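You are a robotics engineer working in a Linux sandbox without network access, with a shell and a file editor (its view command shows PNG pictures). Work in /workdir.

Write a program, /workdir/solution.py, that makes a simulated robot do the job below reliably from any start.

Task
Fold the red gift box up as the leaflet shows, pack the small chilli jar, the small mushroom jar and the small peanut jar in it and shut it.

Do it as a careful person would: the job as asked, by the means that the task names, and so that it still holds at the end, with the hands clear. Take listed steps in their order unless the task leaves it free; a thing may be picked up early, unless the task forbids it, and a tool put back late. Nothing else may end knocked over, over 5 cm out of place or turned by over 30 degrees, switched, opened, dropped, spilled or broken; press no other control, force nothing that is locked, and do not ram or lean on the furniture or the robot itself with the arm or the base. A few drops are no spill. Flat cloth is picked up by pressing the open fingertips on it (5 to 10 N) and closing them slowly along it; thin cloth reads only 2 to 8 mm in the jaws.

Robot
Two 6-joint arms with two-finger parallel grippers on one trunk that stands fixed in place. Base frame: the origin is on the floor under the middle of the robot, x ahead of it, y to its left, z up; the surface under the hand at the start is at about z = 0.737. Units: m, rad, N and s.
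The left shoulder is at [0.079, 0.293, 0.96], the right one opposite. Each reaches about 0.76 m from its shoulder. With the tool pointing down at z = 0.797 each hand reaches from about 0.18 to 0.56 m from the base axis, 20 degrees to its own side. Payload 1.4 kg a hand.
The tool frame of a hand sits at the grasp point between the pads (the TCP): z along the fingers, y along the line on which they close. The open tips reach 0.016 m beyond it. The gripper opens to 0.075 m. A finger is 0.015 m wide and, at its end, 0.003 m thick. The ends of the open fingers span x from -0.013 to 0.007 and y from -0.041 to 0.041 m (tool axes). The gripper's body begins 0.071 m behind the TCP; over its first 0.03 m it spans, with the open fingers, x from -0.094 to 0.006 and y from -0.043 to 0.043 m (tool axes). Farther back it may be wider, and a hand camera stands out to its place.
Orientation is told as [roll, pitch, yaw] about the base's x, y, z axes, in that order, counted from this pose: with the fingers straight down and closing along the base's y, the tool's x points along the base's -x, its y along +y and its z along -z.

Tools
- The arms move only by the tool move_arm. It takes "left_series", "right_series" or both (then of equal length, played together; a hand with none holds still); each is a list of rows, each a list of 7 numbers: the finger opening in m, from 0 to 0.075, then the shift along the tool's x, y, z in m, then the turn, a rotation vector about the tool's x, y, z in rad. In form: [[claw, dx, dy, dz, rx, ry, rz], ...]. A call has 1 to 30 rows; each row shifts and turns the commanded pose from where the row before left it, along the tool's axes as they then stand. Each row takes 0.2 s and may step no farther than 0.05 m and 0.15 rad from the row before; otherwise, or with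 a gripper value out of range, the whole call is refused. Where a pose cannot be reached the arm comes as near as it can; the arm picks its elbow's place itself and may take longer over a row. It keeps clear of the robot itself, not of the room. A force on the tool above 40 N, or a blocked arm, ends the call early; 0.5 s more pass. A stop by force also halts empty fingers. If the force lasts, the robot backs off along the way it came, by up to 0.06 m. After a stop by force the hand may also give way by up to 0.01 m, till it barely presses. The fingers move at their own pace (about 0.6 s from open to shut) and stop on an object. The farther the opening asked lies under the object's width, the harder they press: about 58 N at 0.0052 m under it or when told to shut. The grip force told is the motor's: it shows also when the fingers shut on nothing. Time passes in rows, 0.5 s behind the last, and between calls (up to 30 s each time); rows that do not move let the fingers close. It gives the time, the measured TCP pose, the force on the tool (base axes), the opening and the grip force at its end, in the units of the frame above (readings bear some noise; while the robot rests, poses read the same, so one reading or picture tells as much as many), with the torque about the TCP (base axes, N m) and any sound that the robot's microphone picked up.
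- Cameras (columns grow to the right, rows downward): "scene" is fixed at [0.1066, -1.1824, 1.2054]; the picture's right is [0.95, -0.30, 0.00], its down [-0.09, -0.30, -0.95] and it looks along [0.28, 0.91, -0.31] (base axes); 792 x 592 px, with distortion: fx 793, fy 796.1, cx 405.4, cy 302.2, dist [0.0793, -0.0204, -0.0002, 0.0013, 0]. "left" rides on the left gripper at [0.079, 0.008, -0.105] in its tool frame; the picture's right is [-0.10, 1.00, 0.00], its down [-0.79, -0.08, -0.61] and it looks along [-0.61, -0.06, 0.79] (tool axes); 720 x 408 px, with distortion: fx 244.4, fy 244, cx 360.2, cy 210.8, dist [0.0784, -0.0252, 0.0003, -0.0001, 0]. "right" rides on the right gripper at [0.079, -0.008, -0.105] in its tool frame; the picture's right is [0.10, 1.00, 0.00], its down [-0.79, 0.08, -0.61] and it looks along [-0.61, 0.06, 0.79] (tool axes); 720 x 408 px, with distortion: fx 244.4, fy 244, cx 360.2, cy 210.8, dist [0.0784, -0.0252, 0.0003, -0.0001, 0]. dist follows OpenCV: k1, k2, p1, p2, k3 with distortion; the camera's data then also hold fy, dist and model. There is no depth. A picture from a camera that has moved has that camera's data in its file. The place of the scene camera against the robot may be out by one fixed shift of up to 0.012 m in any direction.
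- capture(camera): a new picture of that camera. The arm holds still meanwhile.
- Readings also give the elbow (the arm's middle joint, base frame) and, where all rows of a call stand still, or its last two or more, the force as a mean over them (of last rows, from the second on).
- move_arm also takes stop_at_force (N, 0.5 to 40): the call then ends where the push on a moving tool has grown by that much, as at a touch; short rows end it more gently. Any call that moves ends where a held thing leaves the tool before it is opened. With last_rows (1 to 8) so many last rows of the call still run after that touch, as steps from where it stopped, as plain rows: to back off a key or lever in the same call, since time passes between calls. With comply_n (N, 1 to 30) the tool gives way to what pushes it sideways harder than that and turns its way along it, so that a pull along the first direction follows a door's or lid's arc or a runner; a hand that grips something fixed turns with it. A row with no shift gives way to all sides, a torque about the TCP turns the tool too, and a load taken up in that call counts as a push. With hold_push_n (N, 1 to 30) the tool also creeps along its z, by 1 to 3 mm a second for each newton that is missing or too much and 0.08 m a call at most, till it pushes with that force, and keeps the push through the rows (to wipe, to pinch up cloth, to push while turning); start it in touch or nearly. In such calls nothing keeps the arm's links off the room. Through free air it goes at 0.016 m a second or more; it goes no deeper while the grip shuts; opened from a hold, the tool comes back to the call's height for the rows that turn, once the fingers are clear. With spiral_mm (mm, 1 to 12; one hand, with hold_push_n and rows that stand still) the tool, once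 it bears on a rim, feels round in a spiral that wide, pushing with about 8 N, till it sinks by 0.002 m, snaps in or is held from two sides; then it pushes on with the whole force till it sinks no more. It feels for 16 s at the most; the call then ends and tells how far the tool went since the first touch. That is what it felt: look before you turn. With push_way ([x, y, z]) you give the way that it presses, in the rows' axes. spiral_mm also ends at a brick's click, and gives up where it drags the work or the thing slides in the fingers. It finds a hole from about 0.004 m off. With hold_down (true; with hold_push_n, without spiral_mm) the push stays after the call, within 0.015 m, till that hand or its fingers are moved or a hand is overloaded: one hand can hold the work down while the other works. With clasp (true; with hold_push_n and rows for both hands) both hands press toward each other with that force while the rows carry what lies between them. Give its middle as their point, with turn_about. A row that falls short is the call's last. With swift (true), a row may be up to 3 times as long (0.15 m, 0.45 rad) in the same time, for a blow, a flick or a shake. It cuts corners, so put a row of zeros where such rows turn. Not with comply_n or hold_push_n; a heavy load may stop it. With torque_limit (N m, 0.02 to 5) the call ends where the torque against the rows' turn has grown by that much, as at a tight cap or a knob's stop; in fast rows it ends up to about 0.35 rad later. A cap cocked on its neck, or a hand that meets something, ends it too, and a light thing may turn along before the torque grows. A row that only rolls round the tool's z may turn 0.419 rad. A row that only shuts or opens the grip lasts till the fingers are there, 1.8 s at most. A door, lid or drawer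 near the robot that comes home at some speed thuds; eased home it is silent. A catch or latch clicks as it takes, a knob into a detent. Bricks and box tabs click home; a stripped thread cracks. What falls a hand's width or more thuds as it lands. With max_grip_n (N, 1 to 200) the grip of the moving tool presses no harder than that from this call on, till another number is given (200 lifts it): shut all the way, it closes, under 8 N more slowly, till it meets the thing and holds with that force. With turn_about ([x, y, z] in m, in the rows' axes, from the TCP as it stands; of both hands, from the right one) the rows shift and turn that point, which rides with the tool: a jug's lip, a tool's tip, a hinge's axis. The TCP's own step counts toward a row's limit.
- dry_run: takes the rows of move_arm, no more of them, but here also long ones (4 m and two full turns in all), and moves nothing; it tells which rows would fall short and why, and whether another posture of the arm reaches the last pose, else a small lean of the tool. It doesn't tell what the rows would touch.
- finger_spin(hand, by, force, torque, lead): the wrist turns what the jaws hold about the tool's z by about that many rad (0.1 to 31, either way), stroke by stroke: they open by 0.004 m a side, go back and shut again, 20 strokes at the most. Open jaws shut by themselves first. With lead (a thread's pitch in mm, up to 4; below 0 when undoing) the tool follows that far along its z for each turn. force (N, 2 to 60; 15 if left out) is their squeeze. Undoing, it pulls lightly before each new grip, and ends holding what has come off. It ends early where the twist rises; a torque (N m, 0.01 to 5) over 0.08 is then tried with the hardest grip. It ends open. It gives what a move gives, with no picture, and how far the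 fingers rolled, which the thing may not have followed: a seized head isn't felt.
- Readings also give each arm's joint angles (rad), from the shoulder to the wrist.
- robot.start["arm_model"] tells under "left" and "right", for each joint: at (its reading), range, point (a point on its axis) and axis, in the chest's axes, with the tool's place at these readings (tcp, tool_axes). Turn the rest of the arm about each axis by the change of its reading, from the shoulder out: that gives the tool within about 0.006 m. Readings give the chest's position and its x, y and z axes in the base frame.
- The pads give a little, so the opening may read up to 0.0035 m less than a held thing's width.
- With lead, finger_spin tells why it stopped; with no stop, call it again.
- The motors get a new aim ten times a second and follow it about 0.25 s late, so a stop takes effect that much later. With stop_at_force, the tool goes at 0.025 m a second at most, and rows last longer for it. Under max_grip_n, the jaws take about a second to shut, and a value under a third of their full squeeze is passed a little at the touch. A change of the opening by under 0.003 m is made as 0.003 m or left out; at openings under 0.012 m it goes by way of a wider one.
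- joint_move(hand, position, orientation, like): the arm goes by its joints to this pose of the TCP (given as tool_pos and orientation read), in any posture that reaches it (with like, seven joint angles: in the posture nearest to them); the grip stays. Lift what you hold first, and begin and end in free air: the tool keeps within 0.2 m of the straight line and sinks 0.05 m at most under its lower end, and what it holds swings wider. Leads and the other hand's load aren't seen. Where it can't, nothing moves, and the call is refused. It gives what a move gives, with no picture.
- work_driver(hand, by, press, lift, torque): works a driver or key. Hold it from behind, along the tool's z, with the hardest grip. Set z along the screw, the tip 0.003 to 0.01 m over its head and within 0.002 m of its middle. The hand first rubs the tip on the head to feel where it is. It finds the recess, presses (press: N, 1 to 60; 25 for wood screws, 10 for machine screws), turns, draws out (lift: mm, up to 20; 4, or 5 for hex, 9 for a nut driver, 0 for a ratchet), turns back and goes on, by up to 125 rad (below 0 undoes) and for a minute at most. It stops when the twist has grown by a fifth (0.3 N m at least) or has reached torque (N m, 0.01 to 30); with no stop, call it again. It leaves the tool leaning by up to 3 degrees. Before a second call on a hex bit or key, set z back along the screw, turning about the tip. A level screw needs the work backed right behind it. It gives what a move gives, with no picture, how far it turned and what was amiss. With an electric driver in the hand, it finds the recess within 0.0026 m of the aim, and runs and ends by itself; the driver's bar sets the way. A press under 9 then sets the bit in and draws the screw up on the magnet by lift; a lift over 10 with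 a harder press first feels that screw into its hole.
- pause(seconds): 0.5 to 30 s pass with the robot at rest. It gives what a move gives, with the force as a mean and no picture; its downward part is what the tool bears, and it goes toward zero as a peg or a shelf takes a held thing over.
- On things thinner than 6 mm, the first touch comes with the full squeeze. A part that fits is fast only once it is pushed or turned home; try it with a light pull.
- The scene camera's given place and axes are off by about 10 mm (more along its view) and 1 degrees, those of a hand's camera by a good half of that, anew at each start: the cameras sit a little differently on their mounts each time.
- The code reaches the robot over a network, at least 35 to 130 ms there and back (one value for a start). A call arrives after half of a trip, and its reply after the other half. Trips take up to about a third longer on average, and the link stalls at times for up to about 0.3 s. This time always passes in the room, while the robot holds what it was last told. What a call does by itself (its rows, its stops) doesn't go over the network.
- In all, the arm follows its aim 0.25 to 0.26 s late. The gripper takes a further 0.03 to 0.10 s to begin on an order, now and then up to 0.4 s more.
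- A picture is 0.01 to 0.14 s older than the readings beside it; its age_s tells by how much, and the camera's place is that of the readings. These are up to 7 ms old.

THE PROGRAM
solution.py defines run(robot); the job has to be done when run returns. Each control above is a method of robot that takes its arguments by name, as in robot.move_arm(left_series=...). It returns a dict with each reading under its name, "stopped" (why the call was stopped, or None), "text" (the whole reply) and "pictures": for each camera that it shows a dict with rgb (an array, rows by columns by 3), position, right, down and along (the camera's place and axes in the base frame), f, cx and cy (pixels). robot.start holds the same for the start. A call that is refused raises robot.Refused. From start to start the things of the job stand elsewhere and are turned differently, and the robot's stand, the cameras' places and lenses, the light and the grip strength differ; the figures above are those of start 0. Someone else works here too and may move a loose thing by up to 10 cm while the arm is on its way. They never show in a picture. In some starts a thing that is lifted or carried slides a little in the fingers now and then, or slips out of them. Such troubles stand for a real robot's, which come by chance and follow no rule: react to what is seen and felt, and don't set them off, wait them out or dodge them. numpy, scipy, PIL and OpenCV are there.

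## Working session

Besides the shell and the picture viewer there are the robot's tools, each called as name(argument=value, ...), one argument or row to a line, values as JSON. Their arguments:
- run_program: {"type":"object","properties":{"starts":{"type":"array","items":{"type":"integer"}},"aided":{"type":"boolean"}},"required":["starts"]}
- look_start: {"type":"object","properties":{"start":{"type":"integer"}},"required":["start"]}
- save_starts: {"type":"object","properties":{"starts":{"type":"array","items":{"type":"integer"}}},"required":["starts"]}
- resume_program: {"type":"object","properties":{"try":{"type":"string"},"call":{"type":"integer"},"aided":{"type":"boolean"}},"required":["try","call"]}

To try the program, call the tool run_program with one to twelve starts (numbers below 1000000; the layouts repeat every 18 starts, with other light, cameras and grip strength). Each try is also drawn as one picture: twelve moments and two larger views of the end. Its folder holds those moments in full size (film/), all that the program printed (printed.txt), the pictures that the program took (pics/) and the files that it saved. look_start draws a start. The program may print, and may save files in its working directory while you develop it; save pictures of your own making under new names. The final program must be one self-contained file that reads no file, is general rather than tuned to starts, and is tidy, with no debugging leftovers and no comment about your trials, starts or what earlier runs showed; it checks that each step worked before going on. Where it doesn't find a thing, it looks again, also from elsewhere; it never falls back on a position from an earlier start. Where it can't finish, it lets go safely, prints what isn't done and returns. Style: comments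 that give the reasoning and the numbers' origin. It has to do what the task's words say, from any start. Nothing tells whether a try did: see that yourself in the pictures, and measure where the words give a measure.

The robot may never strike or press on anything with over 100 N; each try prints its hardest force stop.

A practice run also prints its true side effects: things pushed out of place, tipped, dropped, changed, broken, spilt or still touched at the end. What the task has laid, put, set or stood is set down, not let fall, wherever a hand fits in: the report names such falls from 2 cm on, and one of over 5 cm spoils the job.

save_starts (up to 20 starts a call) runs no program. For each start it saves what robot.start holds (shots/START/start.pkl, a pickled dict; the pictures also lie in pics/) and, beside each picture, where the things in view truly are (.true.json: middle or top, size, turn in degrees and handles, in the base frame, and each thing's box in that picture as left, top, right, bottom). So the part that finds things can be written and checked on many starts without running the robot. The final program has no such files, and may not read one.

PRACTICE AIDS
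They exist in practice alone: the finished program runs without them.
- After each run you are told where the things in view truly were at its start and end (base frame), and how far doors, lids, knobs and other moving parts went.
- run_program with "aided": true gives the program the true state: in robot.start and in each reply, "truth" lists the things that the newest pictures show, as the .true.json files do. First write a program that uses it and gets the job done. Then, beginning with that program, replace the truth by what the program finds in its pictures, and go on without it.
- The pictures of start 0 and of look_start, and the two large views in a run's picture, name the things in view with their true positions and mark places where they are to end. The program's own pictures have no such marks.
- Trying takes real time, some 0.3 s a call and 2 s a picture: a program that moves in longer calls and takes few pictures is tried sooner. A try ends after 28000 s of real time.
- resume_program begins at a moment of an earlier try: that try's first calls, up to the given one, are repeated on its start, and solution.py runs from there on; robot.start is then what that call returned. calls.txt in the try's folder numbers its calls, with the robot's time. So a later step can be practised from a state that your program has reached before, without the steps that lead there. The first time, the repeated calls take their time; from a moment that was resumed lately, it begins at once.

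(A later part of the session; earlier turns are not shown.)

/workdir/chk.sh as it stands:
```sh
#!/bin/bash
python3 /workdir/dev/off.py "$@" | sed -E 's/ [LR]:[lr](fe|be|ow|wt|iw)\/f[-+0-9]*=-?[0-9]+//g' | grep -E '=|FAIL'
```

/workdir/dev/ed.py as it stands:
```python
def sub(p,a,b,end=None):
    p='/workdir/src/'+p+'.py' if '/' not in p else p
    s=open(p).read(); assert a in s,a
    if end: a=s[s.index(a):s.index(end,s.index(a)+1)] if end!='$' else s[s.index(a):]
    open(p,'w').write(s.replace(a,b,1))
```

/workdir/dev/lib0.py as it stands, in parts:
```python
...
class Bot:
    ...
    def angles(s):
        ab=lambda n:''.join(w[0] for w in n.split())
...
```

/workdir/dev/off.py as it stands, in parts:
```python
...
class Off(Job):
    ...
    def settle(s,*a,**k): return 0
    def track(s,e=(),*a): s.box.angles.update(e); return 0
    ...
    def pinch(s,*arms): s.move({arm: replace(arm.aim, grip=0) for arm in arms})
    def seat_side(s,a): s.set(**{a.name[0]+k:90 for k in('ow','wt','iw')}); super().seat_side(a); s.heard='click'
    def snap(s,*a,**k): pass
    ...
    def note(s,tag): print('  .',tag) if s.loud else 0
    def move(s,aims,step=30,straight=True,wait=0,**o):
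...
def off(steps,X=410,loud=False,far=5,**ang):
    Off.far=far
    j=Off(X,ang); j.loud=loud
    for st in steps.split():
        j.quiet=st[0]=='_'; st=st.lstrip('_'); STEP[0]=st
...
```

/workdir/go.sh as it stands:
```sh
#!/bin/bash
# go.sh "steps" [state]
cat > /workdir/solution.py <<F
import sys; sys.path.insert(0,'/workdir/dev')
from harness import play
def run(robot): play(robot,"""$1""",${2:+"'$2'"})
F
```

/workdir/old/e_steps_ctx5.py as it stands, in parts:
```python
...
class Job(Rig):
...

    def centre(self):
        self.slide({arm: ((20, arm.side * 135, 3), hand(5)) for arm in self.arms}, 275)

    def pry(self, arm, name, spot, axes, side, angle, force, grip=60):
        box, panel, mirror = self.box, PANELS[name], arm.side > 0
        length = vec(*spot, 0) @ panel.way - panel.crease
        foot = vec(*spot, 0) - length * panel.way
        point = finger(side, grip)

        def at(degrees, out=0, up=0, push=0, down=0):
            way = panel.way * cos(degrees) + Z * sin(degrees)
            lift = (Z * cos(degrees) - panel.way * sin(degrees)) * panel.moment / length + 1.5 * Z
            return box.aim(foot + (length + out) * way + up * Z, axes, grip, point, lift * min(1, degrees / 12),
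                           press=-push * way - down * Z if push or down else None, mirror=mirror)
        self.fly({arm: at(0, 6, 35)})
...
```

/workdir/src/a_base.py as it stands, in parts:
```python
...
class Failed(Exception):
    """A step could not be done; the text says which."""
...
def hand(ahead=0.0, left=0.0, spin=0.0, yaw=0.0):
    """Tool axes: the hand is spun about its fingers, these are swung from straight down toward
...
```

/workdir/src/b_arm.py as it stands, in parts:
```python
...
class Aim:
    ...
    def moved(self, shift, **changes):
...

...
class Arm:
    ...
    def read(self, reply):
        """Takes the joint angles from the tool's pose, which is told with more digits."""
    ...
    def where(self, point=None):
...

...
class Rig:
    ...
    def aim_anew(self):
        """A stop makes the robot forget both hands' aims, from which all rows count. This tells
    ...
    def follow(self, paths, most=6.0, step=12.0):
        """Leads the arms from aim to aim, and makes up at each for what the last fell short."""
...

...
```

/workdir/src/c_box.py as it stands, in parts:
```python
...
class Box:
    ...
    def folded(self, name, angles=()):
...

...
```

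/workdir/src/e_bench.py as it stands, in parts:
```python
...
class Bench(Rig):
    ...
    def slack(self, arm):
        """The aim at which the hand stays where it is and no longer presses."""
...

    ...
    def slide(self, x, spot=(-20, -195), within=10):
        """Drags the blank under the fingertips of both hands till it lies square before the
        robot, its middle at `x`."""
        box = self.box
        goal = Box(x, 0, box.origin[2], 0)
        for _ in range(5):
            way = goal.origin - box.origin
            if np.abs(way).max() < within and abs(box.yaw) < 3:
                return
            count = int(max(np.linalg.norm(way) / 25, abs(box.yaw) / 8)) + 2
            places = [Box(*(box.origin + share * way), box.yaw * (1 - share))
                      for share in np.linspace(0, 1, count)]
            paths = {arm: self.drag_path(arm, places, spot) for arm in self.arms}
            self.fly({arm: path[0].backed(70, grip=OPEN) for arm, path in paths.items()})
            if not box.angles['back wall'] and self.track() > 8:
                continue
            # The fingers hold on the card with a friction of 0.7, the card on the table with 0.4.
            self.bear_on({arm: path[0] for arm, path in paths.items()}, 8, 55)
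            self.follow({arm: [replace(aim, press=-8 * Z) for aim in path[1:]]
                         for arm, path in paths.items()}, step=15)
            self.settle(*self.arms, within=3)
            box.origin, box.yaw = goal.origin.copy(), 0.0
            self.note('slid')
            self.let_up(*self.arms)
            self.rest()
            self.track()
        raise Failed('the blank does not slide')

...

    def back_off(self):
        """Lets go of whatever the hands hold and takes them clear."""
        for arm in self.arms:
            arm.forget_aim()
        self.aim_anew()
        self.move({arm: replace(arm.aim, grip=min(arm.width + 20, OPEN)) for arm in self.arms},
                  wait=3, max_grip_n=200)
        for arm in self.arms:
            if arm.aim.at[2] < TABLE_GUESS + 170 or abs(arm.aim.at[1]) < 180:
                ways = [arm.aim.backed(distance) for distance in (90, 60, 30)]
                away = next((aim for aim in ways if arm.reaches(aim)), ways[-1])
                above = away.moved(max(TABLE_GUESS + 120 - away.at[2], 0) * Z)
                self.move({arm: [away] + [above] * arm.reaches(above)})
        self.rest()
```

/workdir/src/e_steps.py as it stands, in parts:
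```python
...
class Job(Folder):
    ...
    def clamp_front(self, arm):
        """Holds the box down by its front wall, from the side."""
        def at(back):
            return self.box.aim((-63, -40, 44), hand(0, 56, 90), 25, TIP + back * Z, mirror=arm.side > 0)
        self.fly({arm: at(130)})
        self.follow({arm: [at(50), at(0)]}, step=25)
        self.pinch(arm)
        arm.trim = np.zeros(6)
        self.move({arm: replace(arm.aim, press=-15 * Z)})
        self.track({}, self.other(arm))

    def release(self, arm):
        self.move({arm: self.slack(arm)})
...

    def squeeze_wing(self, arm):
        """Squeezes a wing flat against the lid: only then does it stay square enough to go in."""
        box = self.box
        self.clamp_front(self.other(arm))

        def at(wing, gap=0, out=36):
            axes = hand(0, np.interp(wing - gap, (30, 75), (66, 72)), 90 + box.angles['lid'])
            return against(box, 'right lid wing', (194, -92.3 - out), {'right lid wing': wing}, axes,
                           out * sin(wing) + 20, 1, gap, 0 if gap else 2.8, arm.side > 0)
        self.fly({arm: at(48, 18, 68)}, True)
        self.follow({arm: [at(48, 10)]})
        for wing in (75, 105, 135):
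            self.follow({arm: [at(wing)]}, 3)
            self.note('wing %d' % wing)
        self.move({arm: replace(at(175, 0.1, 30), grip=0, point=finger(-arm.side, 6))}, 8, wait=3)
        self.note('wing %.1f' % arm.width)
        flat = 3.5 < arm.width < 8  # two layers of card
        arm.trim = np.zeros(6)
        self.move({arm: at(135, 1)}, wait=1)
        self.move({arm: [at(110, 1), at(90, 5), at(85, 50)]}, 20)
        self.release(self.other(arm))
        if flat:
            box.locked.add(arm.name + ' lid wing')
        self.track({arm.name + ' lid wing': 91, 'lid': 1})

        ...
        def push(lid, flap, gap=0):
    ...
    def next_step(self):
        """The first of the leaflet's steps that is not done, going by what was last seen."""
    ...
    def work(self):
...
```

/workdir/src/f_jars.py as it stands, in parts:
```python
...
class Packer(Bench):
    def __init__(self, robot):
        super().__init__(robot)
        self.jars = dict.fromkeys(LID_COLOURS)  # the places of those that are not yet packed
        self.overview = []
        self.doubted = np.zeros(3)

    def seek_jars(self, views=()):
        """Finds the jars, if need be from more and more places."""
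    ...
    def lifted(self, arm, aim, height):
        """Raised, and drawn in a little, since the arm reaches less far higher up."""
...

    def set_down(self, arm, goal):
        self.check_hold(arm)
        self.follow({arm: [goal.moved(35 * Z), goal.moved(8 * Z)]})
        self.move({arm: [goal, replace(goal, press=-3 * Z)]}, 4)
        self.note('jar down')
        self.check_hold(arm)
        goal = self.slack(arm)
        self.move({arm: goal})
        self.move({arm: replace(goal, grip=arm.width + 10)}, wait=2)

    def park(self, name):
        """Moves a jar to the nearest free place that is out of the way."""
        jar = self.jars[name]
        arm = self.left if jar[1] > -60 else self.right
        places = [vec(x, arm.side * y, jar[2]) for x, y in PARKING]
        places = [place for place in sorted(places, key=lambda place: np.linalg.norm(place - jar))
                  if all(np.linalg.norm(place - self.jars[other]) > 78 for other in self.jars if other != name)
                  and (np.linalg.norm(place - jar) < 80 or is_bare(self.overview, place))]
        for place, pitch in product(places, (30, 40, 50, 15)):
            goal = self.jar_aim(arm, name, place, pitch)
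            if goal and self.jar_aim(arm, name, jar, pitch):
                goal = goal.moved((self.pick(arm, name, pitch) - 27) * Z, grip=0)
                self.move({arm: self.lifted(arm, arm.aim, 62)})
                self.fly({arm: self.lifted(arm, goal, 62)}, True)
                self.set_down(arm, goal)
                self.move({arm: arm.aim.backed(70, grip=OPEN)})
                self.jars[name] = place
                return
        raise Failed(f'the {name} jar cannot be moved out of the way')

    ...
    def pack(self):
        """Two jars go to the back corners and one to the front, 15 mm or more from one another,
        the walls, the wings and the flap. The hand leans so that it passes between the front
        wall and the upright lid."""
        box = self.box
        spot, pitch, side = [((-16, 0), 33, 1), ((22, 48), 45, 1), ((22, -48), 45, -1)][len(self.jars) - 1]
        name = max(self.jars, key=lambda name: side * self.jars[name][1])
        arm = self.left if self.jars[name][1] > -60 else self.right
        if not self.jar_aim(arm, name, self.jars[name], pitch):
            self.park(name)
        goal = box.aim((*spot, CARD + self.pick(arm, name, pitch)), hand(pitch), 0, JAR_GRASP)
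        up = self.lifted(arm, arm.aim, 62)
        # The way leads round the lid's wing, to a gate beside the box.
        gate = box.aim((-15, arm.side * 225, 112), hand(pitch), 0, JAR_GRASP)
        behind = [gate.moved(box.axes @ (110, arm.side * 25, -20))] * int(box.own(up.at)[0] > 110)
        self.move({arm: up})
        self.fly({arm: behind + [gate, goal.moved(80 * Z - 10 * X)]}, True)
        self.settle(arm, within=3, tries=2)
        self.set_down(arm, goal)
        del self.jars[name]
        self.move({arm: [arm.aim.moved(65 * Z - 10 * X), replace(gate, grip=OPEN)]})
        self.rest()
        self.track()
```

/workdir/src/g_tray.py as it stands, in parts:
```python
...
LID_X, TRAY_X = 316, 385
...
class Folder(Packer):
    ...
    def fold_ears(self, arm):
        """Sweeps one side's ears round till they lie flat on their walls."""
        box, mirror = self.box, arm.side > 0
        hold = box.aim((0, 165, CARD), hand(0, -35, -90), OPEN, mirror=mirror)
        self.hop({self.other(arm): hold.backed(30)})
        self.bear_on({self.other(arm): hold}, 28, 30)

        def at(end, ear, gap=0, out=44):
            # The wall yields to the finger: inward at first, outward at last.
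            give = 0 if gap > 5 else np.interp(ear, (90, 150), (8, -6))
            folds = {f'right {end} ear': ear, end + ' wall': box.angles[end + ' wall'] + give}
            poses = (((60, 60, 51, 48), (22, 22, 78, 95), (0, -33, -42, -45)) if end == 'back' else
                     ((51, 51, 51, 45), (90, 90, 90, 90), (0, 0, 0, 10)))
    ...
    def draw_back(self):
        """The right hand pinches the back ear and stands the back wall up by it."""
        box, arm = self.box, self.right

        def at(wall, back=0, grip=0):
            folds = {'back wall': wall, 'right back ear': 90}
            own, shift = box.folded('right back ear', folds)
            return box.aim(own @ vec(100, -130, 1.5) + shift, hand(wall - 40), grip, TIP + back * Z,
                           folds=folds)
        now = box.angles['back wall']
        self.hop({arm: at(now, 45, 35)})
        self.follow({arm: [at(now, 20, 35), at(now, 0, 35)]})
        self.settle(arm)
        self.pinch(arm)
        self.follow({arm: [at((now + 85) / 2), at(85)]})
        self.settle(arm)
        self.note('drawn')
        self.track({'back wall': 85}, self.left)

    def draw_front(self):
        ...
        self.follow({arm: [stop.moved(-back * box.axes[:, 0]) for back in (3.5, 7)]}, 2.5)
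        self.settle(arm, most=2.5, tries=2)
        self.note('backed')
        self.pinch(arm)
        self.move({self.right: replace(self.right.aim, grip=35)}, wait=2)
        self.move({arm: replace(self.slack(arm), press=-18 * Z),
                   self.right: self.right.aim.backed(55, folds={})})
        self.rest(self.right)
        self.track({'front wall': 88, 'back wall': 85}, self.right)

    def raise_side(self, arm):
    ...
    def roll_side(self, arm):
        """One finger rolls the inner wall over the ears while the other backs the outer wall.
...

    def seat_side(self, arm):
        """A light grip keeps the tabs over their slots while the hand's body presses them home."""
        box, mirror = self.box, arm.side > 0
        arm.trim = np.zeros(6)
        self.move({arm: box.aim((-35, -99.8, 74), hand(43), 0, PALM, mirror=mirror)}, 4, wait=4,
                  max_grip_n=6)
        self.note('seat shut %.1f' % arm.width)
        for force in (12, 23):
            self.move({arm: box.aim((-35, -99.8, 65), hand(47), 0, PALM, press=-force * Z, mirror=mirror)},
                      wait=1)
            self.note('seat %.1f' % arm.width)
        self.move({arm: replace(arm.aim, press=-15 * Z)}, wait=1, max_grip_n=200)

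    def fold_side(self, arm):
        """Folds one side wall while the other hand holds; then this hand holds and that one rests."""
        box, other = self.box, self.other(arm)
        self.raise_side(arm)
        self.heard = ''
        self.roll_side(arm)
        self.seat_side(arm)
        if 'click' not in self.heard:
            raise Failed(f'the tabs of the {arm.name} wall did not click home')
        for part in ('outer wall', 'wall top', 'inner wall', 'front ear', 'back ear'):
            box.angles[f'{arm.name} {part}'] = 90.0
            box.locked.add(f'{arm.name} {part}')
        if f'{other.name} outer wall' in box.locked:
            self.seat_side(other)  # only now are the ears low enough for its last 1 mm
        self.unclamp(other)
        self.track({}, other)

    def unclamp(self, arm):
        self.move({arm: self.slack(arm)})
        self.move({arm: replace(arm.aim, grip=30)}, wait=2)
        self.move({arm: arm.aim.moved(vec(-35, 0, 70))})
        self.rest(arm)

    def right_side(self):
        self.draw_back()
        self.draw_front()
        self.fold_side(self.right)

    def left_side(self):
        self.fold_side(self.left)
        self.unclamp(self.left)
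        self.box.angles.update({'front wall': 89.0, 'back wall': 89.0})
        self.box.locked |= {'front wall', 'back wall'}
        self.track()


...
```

resume_program(
  try="081_start10",
  call=434,
  aided=true,
)

```text
start 10: the program ran to its end; ended at 589 s after 8 calls; force stops 0; side effects: giftbox left front ear is still touched; giftbox left back ear is still touched; giftbox right side is still touched; giftbox right inner is still touched; giftbox right roll is still touched; picture: runs/084_start10/film.png
truly, at the start (base frame, m): red gift box middle [0.465, 0.118, 0.746], turned -120.0 degrees; small chilli jar middle [0.67, 0.375, 0.764], turned -90.0 degrees; red gift box inside top [0.469, 0.115, 0.747], turned -120.0 degrees; small mushroom jar middle [0.54, 0.442, 0.764], turned -132.0 degrees; small peanut jar middle [0.468, -0.259, 0.764], turned -10.0 degrees; red gift box right inner wall middle [0.36, -0.061, 0.746], turned to 0.0 degrees (shut 90.0, open 0.0); red gift box right wall top middle [0.378, -0.031, 0.746], turned to 0.0 degrees (shut 90.0, open 0.0); red gift box right front ear middle [0.321, 0.055, 0.746], turned to -0.0 degrees (shut 90.0, open 0.0); red gift box right outer wall middle [0.397, 0.0, 0.746], turned to 0.0 degrees (shut 90.0, open 0.0); red gift box right back ear middle [0.481, -0.039, 0.746], turned to 0.0 degrees (shut 90.0, open 0.0); red gift box front wall middle [0.385, 0.165, 0.746], turned to 0.0 degrees (shut 90.0, open 0.0); red gift box right lid wing middle [0.568, -0.078, 0.746], turned to 0.0 degrees (shut 90.0, open 0.0); red gift box back wall middle [0.547, 0.07, 0.746], turned to -0.0 degrees (shut 90.0, open 0.0); red gift box left front ear middle [0.45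, 0.274, 0.746], turned to -0.0 degrees (shut 90.0, open 0.0); red gift box lid middle [0.626, 0.023, 0.746], turned to -0.0 degrees (shut 90.0, open 0.0); red gift box left outer wall middle [0.534, 0.235, 0.746], turned to 0.0 degrees (shut 90.0, open 0.0)
truly, at the end (base frame, m): red gift box middle [0.381, -0.003, 0.746], turned -91.0 degrees; small chilli jar middle [0.67, 0.375, 0.764], turned -90.0 degrees; small mushroom jar middle [0.54, 0.442, 0.764], turned -132.0 degrees; small peanut jar middle [0.552, -0.344, 0.764], turned -21.0 degrees; red gift box right outer wall middle [0.379, -0.106, 0.779], turned to 89.8 degrees (shut 90.0, open 0.0); red gift box left back ear middle [0.419, 0.097, 0.781], turned to 89.8 degrees (shut 90.0, open 0.0); red gift box right back ear middle [0.417, -0.103, 0.781], turned to 89.9 degrees (shut 90.0, open 0.0); red gift box right wall top middle [0.379, -0.103, 0.812], turned to 83.3 degrees (shut 90.0, open 0.0); red gift box right front ear middle [0.342, -0.102, 0.78], turned to 89.9 degrees (shut 90.0, open 0.0); red gift box left front ear middle [0.344, 0.098, 0.78], turned to 89.0 degrees (shut 90.0, open 0.0); red gift box left outer wall middle [0.382, 0.133, 0.747], turned to 0.4 degrees (shut 90.0, open 0.0); red gift box left wall top middle [0.383, 0.169, 0.747], turned to 0.0 degrees (shut 90.0, open 0.0); red gift box left inner wall middle [0.383, 0.204, 0.747], turned to 0.2 degrees (shut 90.0, open 0.0); red gift box back wall middle [0.446, -0.003, 0.779], turned to 83.6 degrees (shut 90.0, open 0.0); red gift box right lid wing middle [0.452, -0.12, 0.872], turned to 4.7 degrees (shut 90.0, open 0.0); red gift box left lid wing middle [0.456, 0.113, 0.872], turned to 0.0 degrees (shut 90.0,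 open 0.0)
truly, parts that move: red gift box right inner wall turns from 90 (shut) to 0 (open) degrees: 0 at the start, 0 to 0 on the way, 0 at the end; red gift box right wall top turns from 90 (shut) to 0 (open) degrees: 0 at the start, 0 to 83.3 on the way, 83.3 at the end; red gift box right front ear turns from 90 (shut) to 0 (open) degrees: -0 at the start, -0 to 90 on the way, 89.9 at the end; red gift box right outer wall turns from 90 (shut) to 0 (open) degrees: 0 at the start, 0 to 90.3 on the way, 89.8 at the end; red gift box right back ear turns from 90 (shut) to 0 (open) degrees: 0 at the start, 0 to 90.1 on the way, 89.9 at the end; red gift box front wall turns from 90 (shut) to 0 (open) degrees: 0 at the start, 0 to 83.7 on the way, 83.7 at the end; red gift box right lid wing turns from 90 (shut) to 0 (open) degrees: 0 at the start, 0 to 4.7 on the way, 4.7 at the end; red gift box back wall turns from 90 (shut) to 0 (open) degrees: -0 at the start, -0 to 83.6 on the way, 83.6 at the end
{'left_contact_force': [0.6, -0.2, 18.1], 'left_torque': [0.19, 1.21, 0.19], 'left_gripper_width': 0.002, 'left_grip_force': 52.9, 'right_contact_force': [-1.8, 1.3, 26.1], 'right_torque': [-0.01, 2.02, -0.27], 'right_gripper_width': 0.0089, 'right_grip_force': 22.2}
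373 X 12 0 47 0 {} w8.9 g22.9 [-2.3, -1.1, 19.7] 90.0 74.0 1.1 Re(-4,-1,5)F(4,1,-17)
374 X 12 0 47 14 {'max_grip_n': 200} w13.9 g0.7 [-2.2, 0.0, 16.7] 89.7 80.0 1.1 Re(-3,1,5)F(4,1,-17) fw=84 rwt=80
375 X 18 0 47 14 {} w13.9 g0.4 [-4.2, -1.4, 24.6] 89.7 80.9 1.1heard: click, click Re(-3,3,5)F(3,0,-23) rbe=90
376 X 24 0 47 14 {} w13.9 g0.1 [-2.7, -0.4, 26.9] 89.7 82.1 1.1 Re(-6,1,0)F(3,-0,-27) rwt=82
377 X 15 0 47 0 {} w8.6 g53.5 [-3.9, -3.7, 26.2] 89.8 83.3 1.1 Re(-3,1,4)F(4,1,-21)
```

```bash
cd /workdir && python3 - <<'E'
import sys; sys.path.insert(0,'dev')
from ed import sub
sub('g_tray',"    def seat_side(self, arm):",'''    def seat_side(self, arm):
        """A light grip keeps the tabs over their slots till the hand's body bears on the wall."""
        arm.trim = np.zeros(6)
        self.move({arm: self.box.aim((-35, -99.8, 74), hand(43), 0, PALM, mirror=arm.side > 0)}, 4,
                  wait=4, max_grip_n=6)
        self.note('seat shut %.1f' % arm.width)
        for force in (22, 27, 27):
            self.press_home(arm, force)
            if 'click' in self.heard:
                return
        raise Failed(f'the tabs of the {arm.name} wall did not click home')

    def press_home(self, arm, force):
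        """The fingers open for a moment, or their friction would take up the push."""
        def at(push, grip=0):
            return self.box.aim((-35, -99.8, 65), hand(47), grip, PALM, press=-push * Z, mirror=arm.side > 0)
        self.move({arm: [at(12), at(12), at(force)]}, wait=1)
        self.note('seat %.1f' % arm.width)
        self.move({arm: at(force, 14)}, wait=3, max_grip_n=200)
        self.note('seat open')
        self.move({arm: at(15)}, wait=2)

    def fold_side(self, arm):
        """Folds one side wall while the other hand holds; then this hand holds and that one rests."""
        box, other = self.box, self.other(arm)
        self.raise_side(arm)
        self.heard = ''
        self.roll_side(arm)
        self.seat_side(arm)
        for part in ('outer wall', 'wall top', 'inner wall', 'front ear', 'back ear'):
            box.angles[f'{arm.name} {part}'] = 90.0
            box.locked.add(f'{arm.name} {part}')
        if f'{other.name} outer wall' in box.locked:
            self.press_home(other, 24)  # only now are the ears low enough for its last 1 mm
        self.unclamp(other)
        self.track({}, other)

    def clamp_side(self, arm):
        """Takes hold of a side wall that is already folded."""
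        hold = self.box.aim((-35, -99.8, 72), hand(47), 30, PALM, mirror=arm.side > 0)
        self.hop({arm: hold.moved(vec(-35, 0, 70))}, 150)
        self.follow({arm: [hold.moved(vec(-15, 0, 30)), hold]})
        self.press_home(arm, 15)

''',"    def unclamp")
sub('g_tray',"""    def right_side(self):
""","""    def right_side(self):
        self.slide(TRAY_X, within=14)
""")
sub('g_tray',"""    def left_side(self):
""","""    def left_side(self):
        if self.right.aim.press is None:
            self.clamp_side(self.right)
""")
sub('g_tray',"""        box, mirror = self.box, arm.side > 0
        hold = box.aim((0, 165""","""        box, mirror = self.box, arm.side > 0
        self.slide(TRAY_X, within=25)
        hold = box.aim((0, 165""")
sub('g_tray',"[at((now + 85) / 2), at(85)]","[at((now + 87) / 2), at(87)]")
sub('g_tray',"{'back wall': 85}, self.left","{'back wall': 87}, self.left")
sub('g_tray',"{'front wall': 88, 'back wall': 85}","{'front wall': 87, 'back wall': 87}")
sub('e_bench',"abs(box.yaw) < 3:","abs(box.yaw) < within / 3:")
sub('dev/off.py',"super().seat_side(a); s.heard='click'","s.heard='click'; super().seat_side(a)")
# jars: way back
sub('f_jars',"        self.doubted = np.zeros(3)\n","        self.doubted = np.zeros(3)\n        self.way = []  # of the jar that is carried, from where it stood\n")
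sub('f_jars',"    def set_down(self",'''    def carry(self, arm, *aims):
        self.way = [arm.aim, self.lifted(arm, arm.aim, 62), *aims]
        self.move({arm: self.way[1]})
        self.fly({arm: self.way[2:]}, True)

    def let_go(self):
        """A jar that is still in a hand is first taken back to where it stood."""
        for arm in self.arms:
            if self.way and arm.grip == 0 and arm.width > 35:
                last = np.argmin([np.linalg.norm(aim.at - arm.where(JAR_GRASP)) for aim in self.way])
                self.fly({arm: self.way[max(last, 1):0:-1]}, True)
                self.set_down(arm, self.way[0])
        self.way = []
        super().let_go()

    def set_down(self''')
sub('f_jars',"""                self.move({arm: self.lifted(arm, arm.aim, 62)})
                self.fly({arm: self.lifted(arm, goal, 62)}, True)
""","""                self.carry(arm, self.lifted(arm, goal, 62))
""")
sub('f_jars',"        up = self.lifted(arm, arm.aim, 62)\n","")
sub('f_jars',"int(box.own(up.at)[0] > 110)","int(box.own(arm.aim.at)[0] > 120)")
sub('f_jars',"""        self.move({arm: up})
        self.fly({arm: behind + [gate, goal.moved(80 * Z - 10 * X)]}, True)
""","""        self.carry(arm, *behind, gate, goal.moved(80 * Z - 10 * X))
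""")
sub('e_bench',"    def back_off(self):",'''    def let_go(self):
        self.move({arm: replace(arm.aim, grip=min(arm.width + 20, OPEN)) for arm in self.arms},
                  wait=3, max_grip_n=200)

    def back_off(self):''')
sub('e_bench',"""        self.aim_anew()
        self.move({arm: replace(arm.aim, grip=min(arm.width + 20, OPEN)) for arm in self.arms},
                  wait=3, max_grip_n=200)
""","""        self.aim_anew()
        self.let_go()
""")
sub('e_steps',"    def squeeze_wing(self",'''    def centre(self):
        """Draws the box back to its place by the front wall, if it has been pushed from there."""
        box = self.box
        if np.hypot(box.origin[0] - TRAY_X - 10, box.origin[1]) > 35 or abs(box.yaw) > 8:
            arm = self.left if box.origin[1] > 0 else self.right
            at = self.clamp_front(arm)
            self.move({arm: self.slack(arm)})
            box.origin[:2], box.yaw = (TRAY_X, 0), 0.0
            self.move({arm: replace(at(0), grip=0)}, 10)
            self.settle(arm, within=2)
            self.release(arm)
            self.track()

    def squeeze_wing(self''')
sub('e_steps',"        self.track({}, self.other(arm))\n","        self.track({}, self.other(arm))\n        return at\n")
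sub('e_steps',"            try:\n                step()","            try:\n                if 'front wall' in getattr(self.box, 'locked', ()):\n                    self.centre()\n                step()")
s=open('src/e_steps.py').read()
s+='''

def run(robot):
    job = Job(robot)
    try:
        job.work()
        print('The box is folded, packed and shut.')
    except (Failed, robot.Refused) as trouble:
        print(f'Gave up ({trouble}). Not done: {job.next_step()[0]}, and all that follows it.')
'''
open('src/e_steps.py','w').write(s)
E
./chk.sh "_raise_back _flip_back _raise_front _fold_ears(R) _fold_ears(L) set(bw=44,fw=61) _right_side _unclamp(R) clamp_side(R)" X=272 far=4 | cut -c1-160; ./go.sh "opt(fails=3,fix=False) work"
```

```text
press_home:313  R:rfe/rail=-1 R:row/rail=-2 R:rwt/rail=-2 R:riw/rail=-2
```

```bash
cd /workdir && python3 - <<'E'
import sys; sys.path.insert(0,'dev')
from ed import sub
sub('e_steps',"                if 'front wall' in getattr(self.box, 'locked', ()):\n                    self.centre()\n","")
sub('e_steps',"    def centre(self):",'''    def centre(self):
        """Draws the box back to its place by the front wall."""
        box = self.box
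        arm = self.left if box.origin[1] > 0 else self.right
        at = self.clamp_front(arm)
        self.move({arm: self.slack(arm)})
        box.origin[:2], box.yaw = (TRAY_X, 0), 0.0
        self.move({arm: replace(at(0), grip=0)}, 10)
        self.settle(arm, within=2)
        self.release(arm)
        self.track()

''',"    def squeeze_wing(self")
sub('e_steps',"            (self.jars, 'pack","            (astray and angles['lid'] < 45, 'put the box straight', self.centre),\n            (self.jars, 'pack")
sub('e_steps',"        steps = [","        astray = np.linalg.norm(self.box.origin[:2] - (TRAY_X + 10, 0)) > 35 or abs(self.box.yaw) > 8\n        steps = [")
E
python3 -c "
import sys; sys.path[:0]=['src','dev']
import harness"
```

```text
(no output)
```

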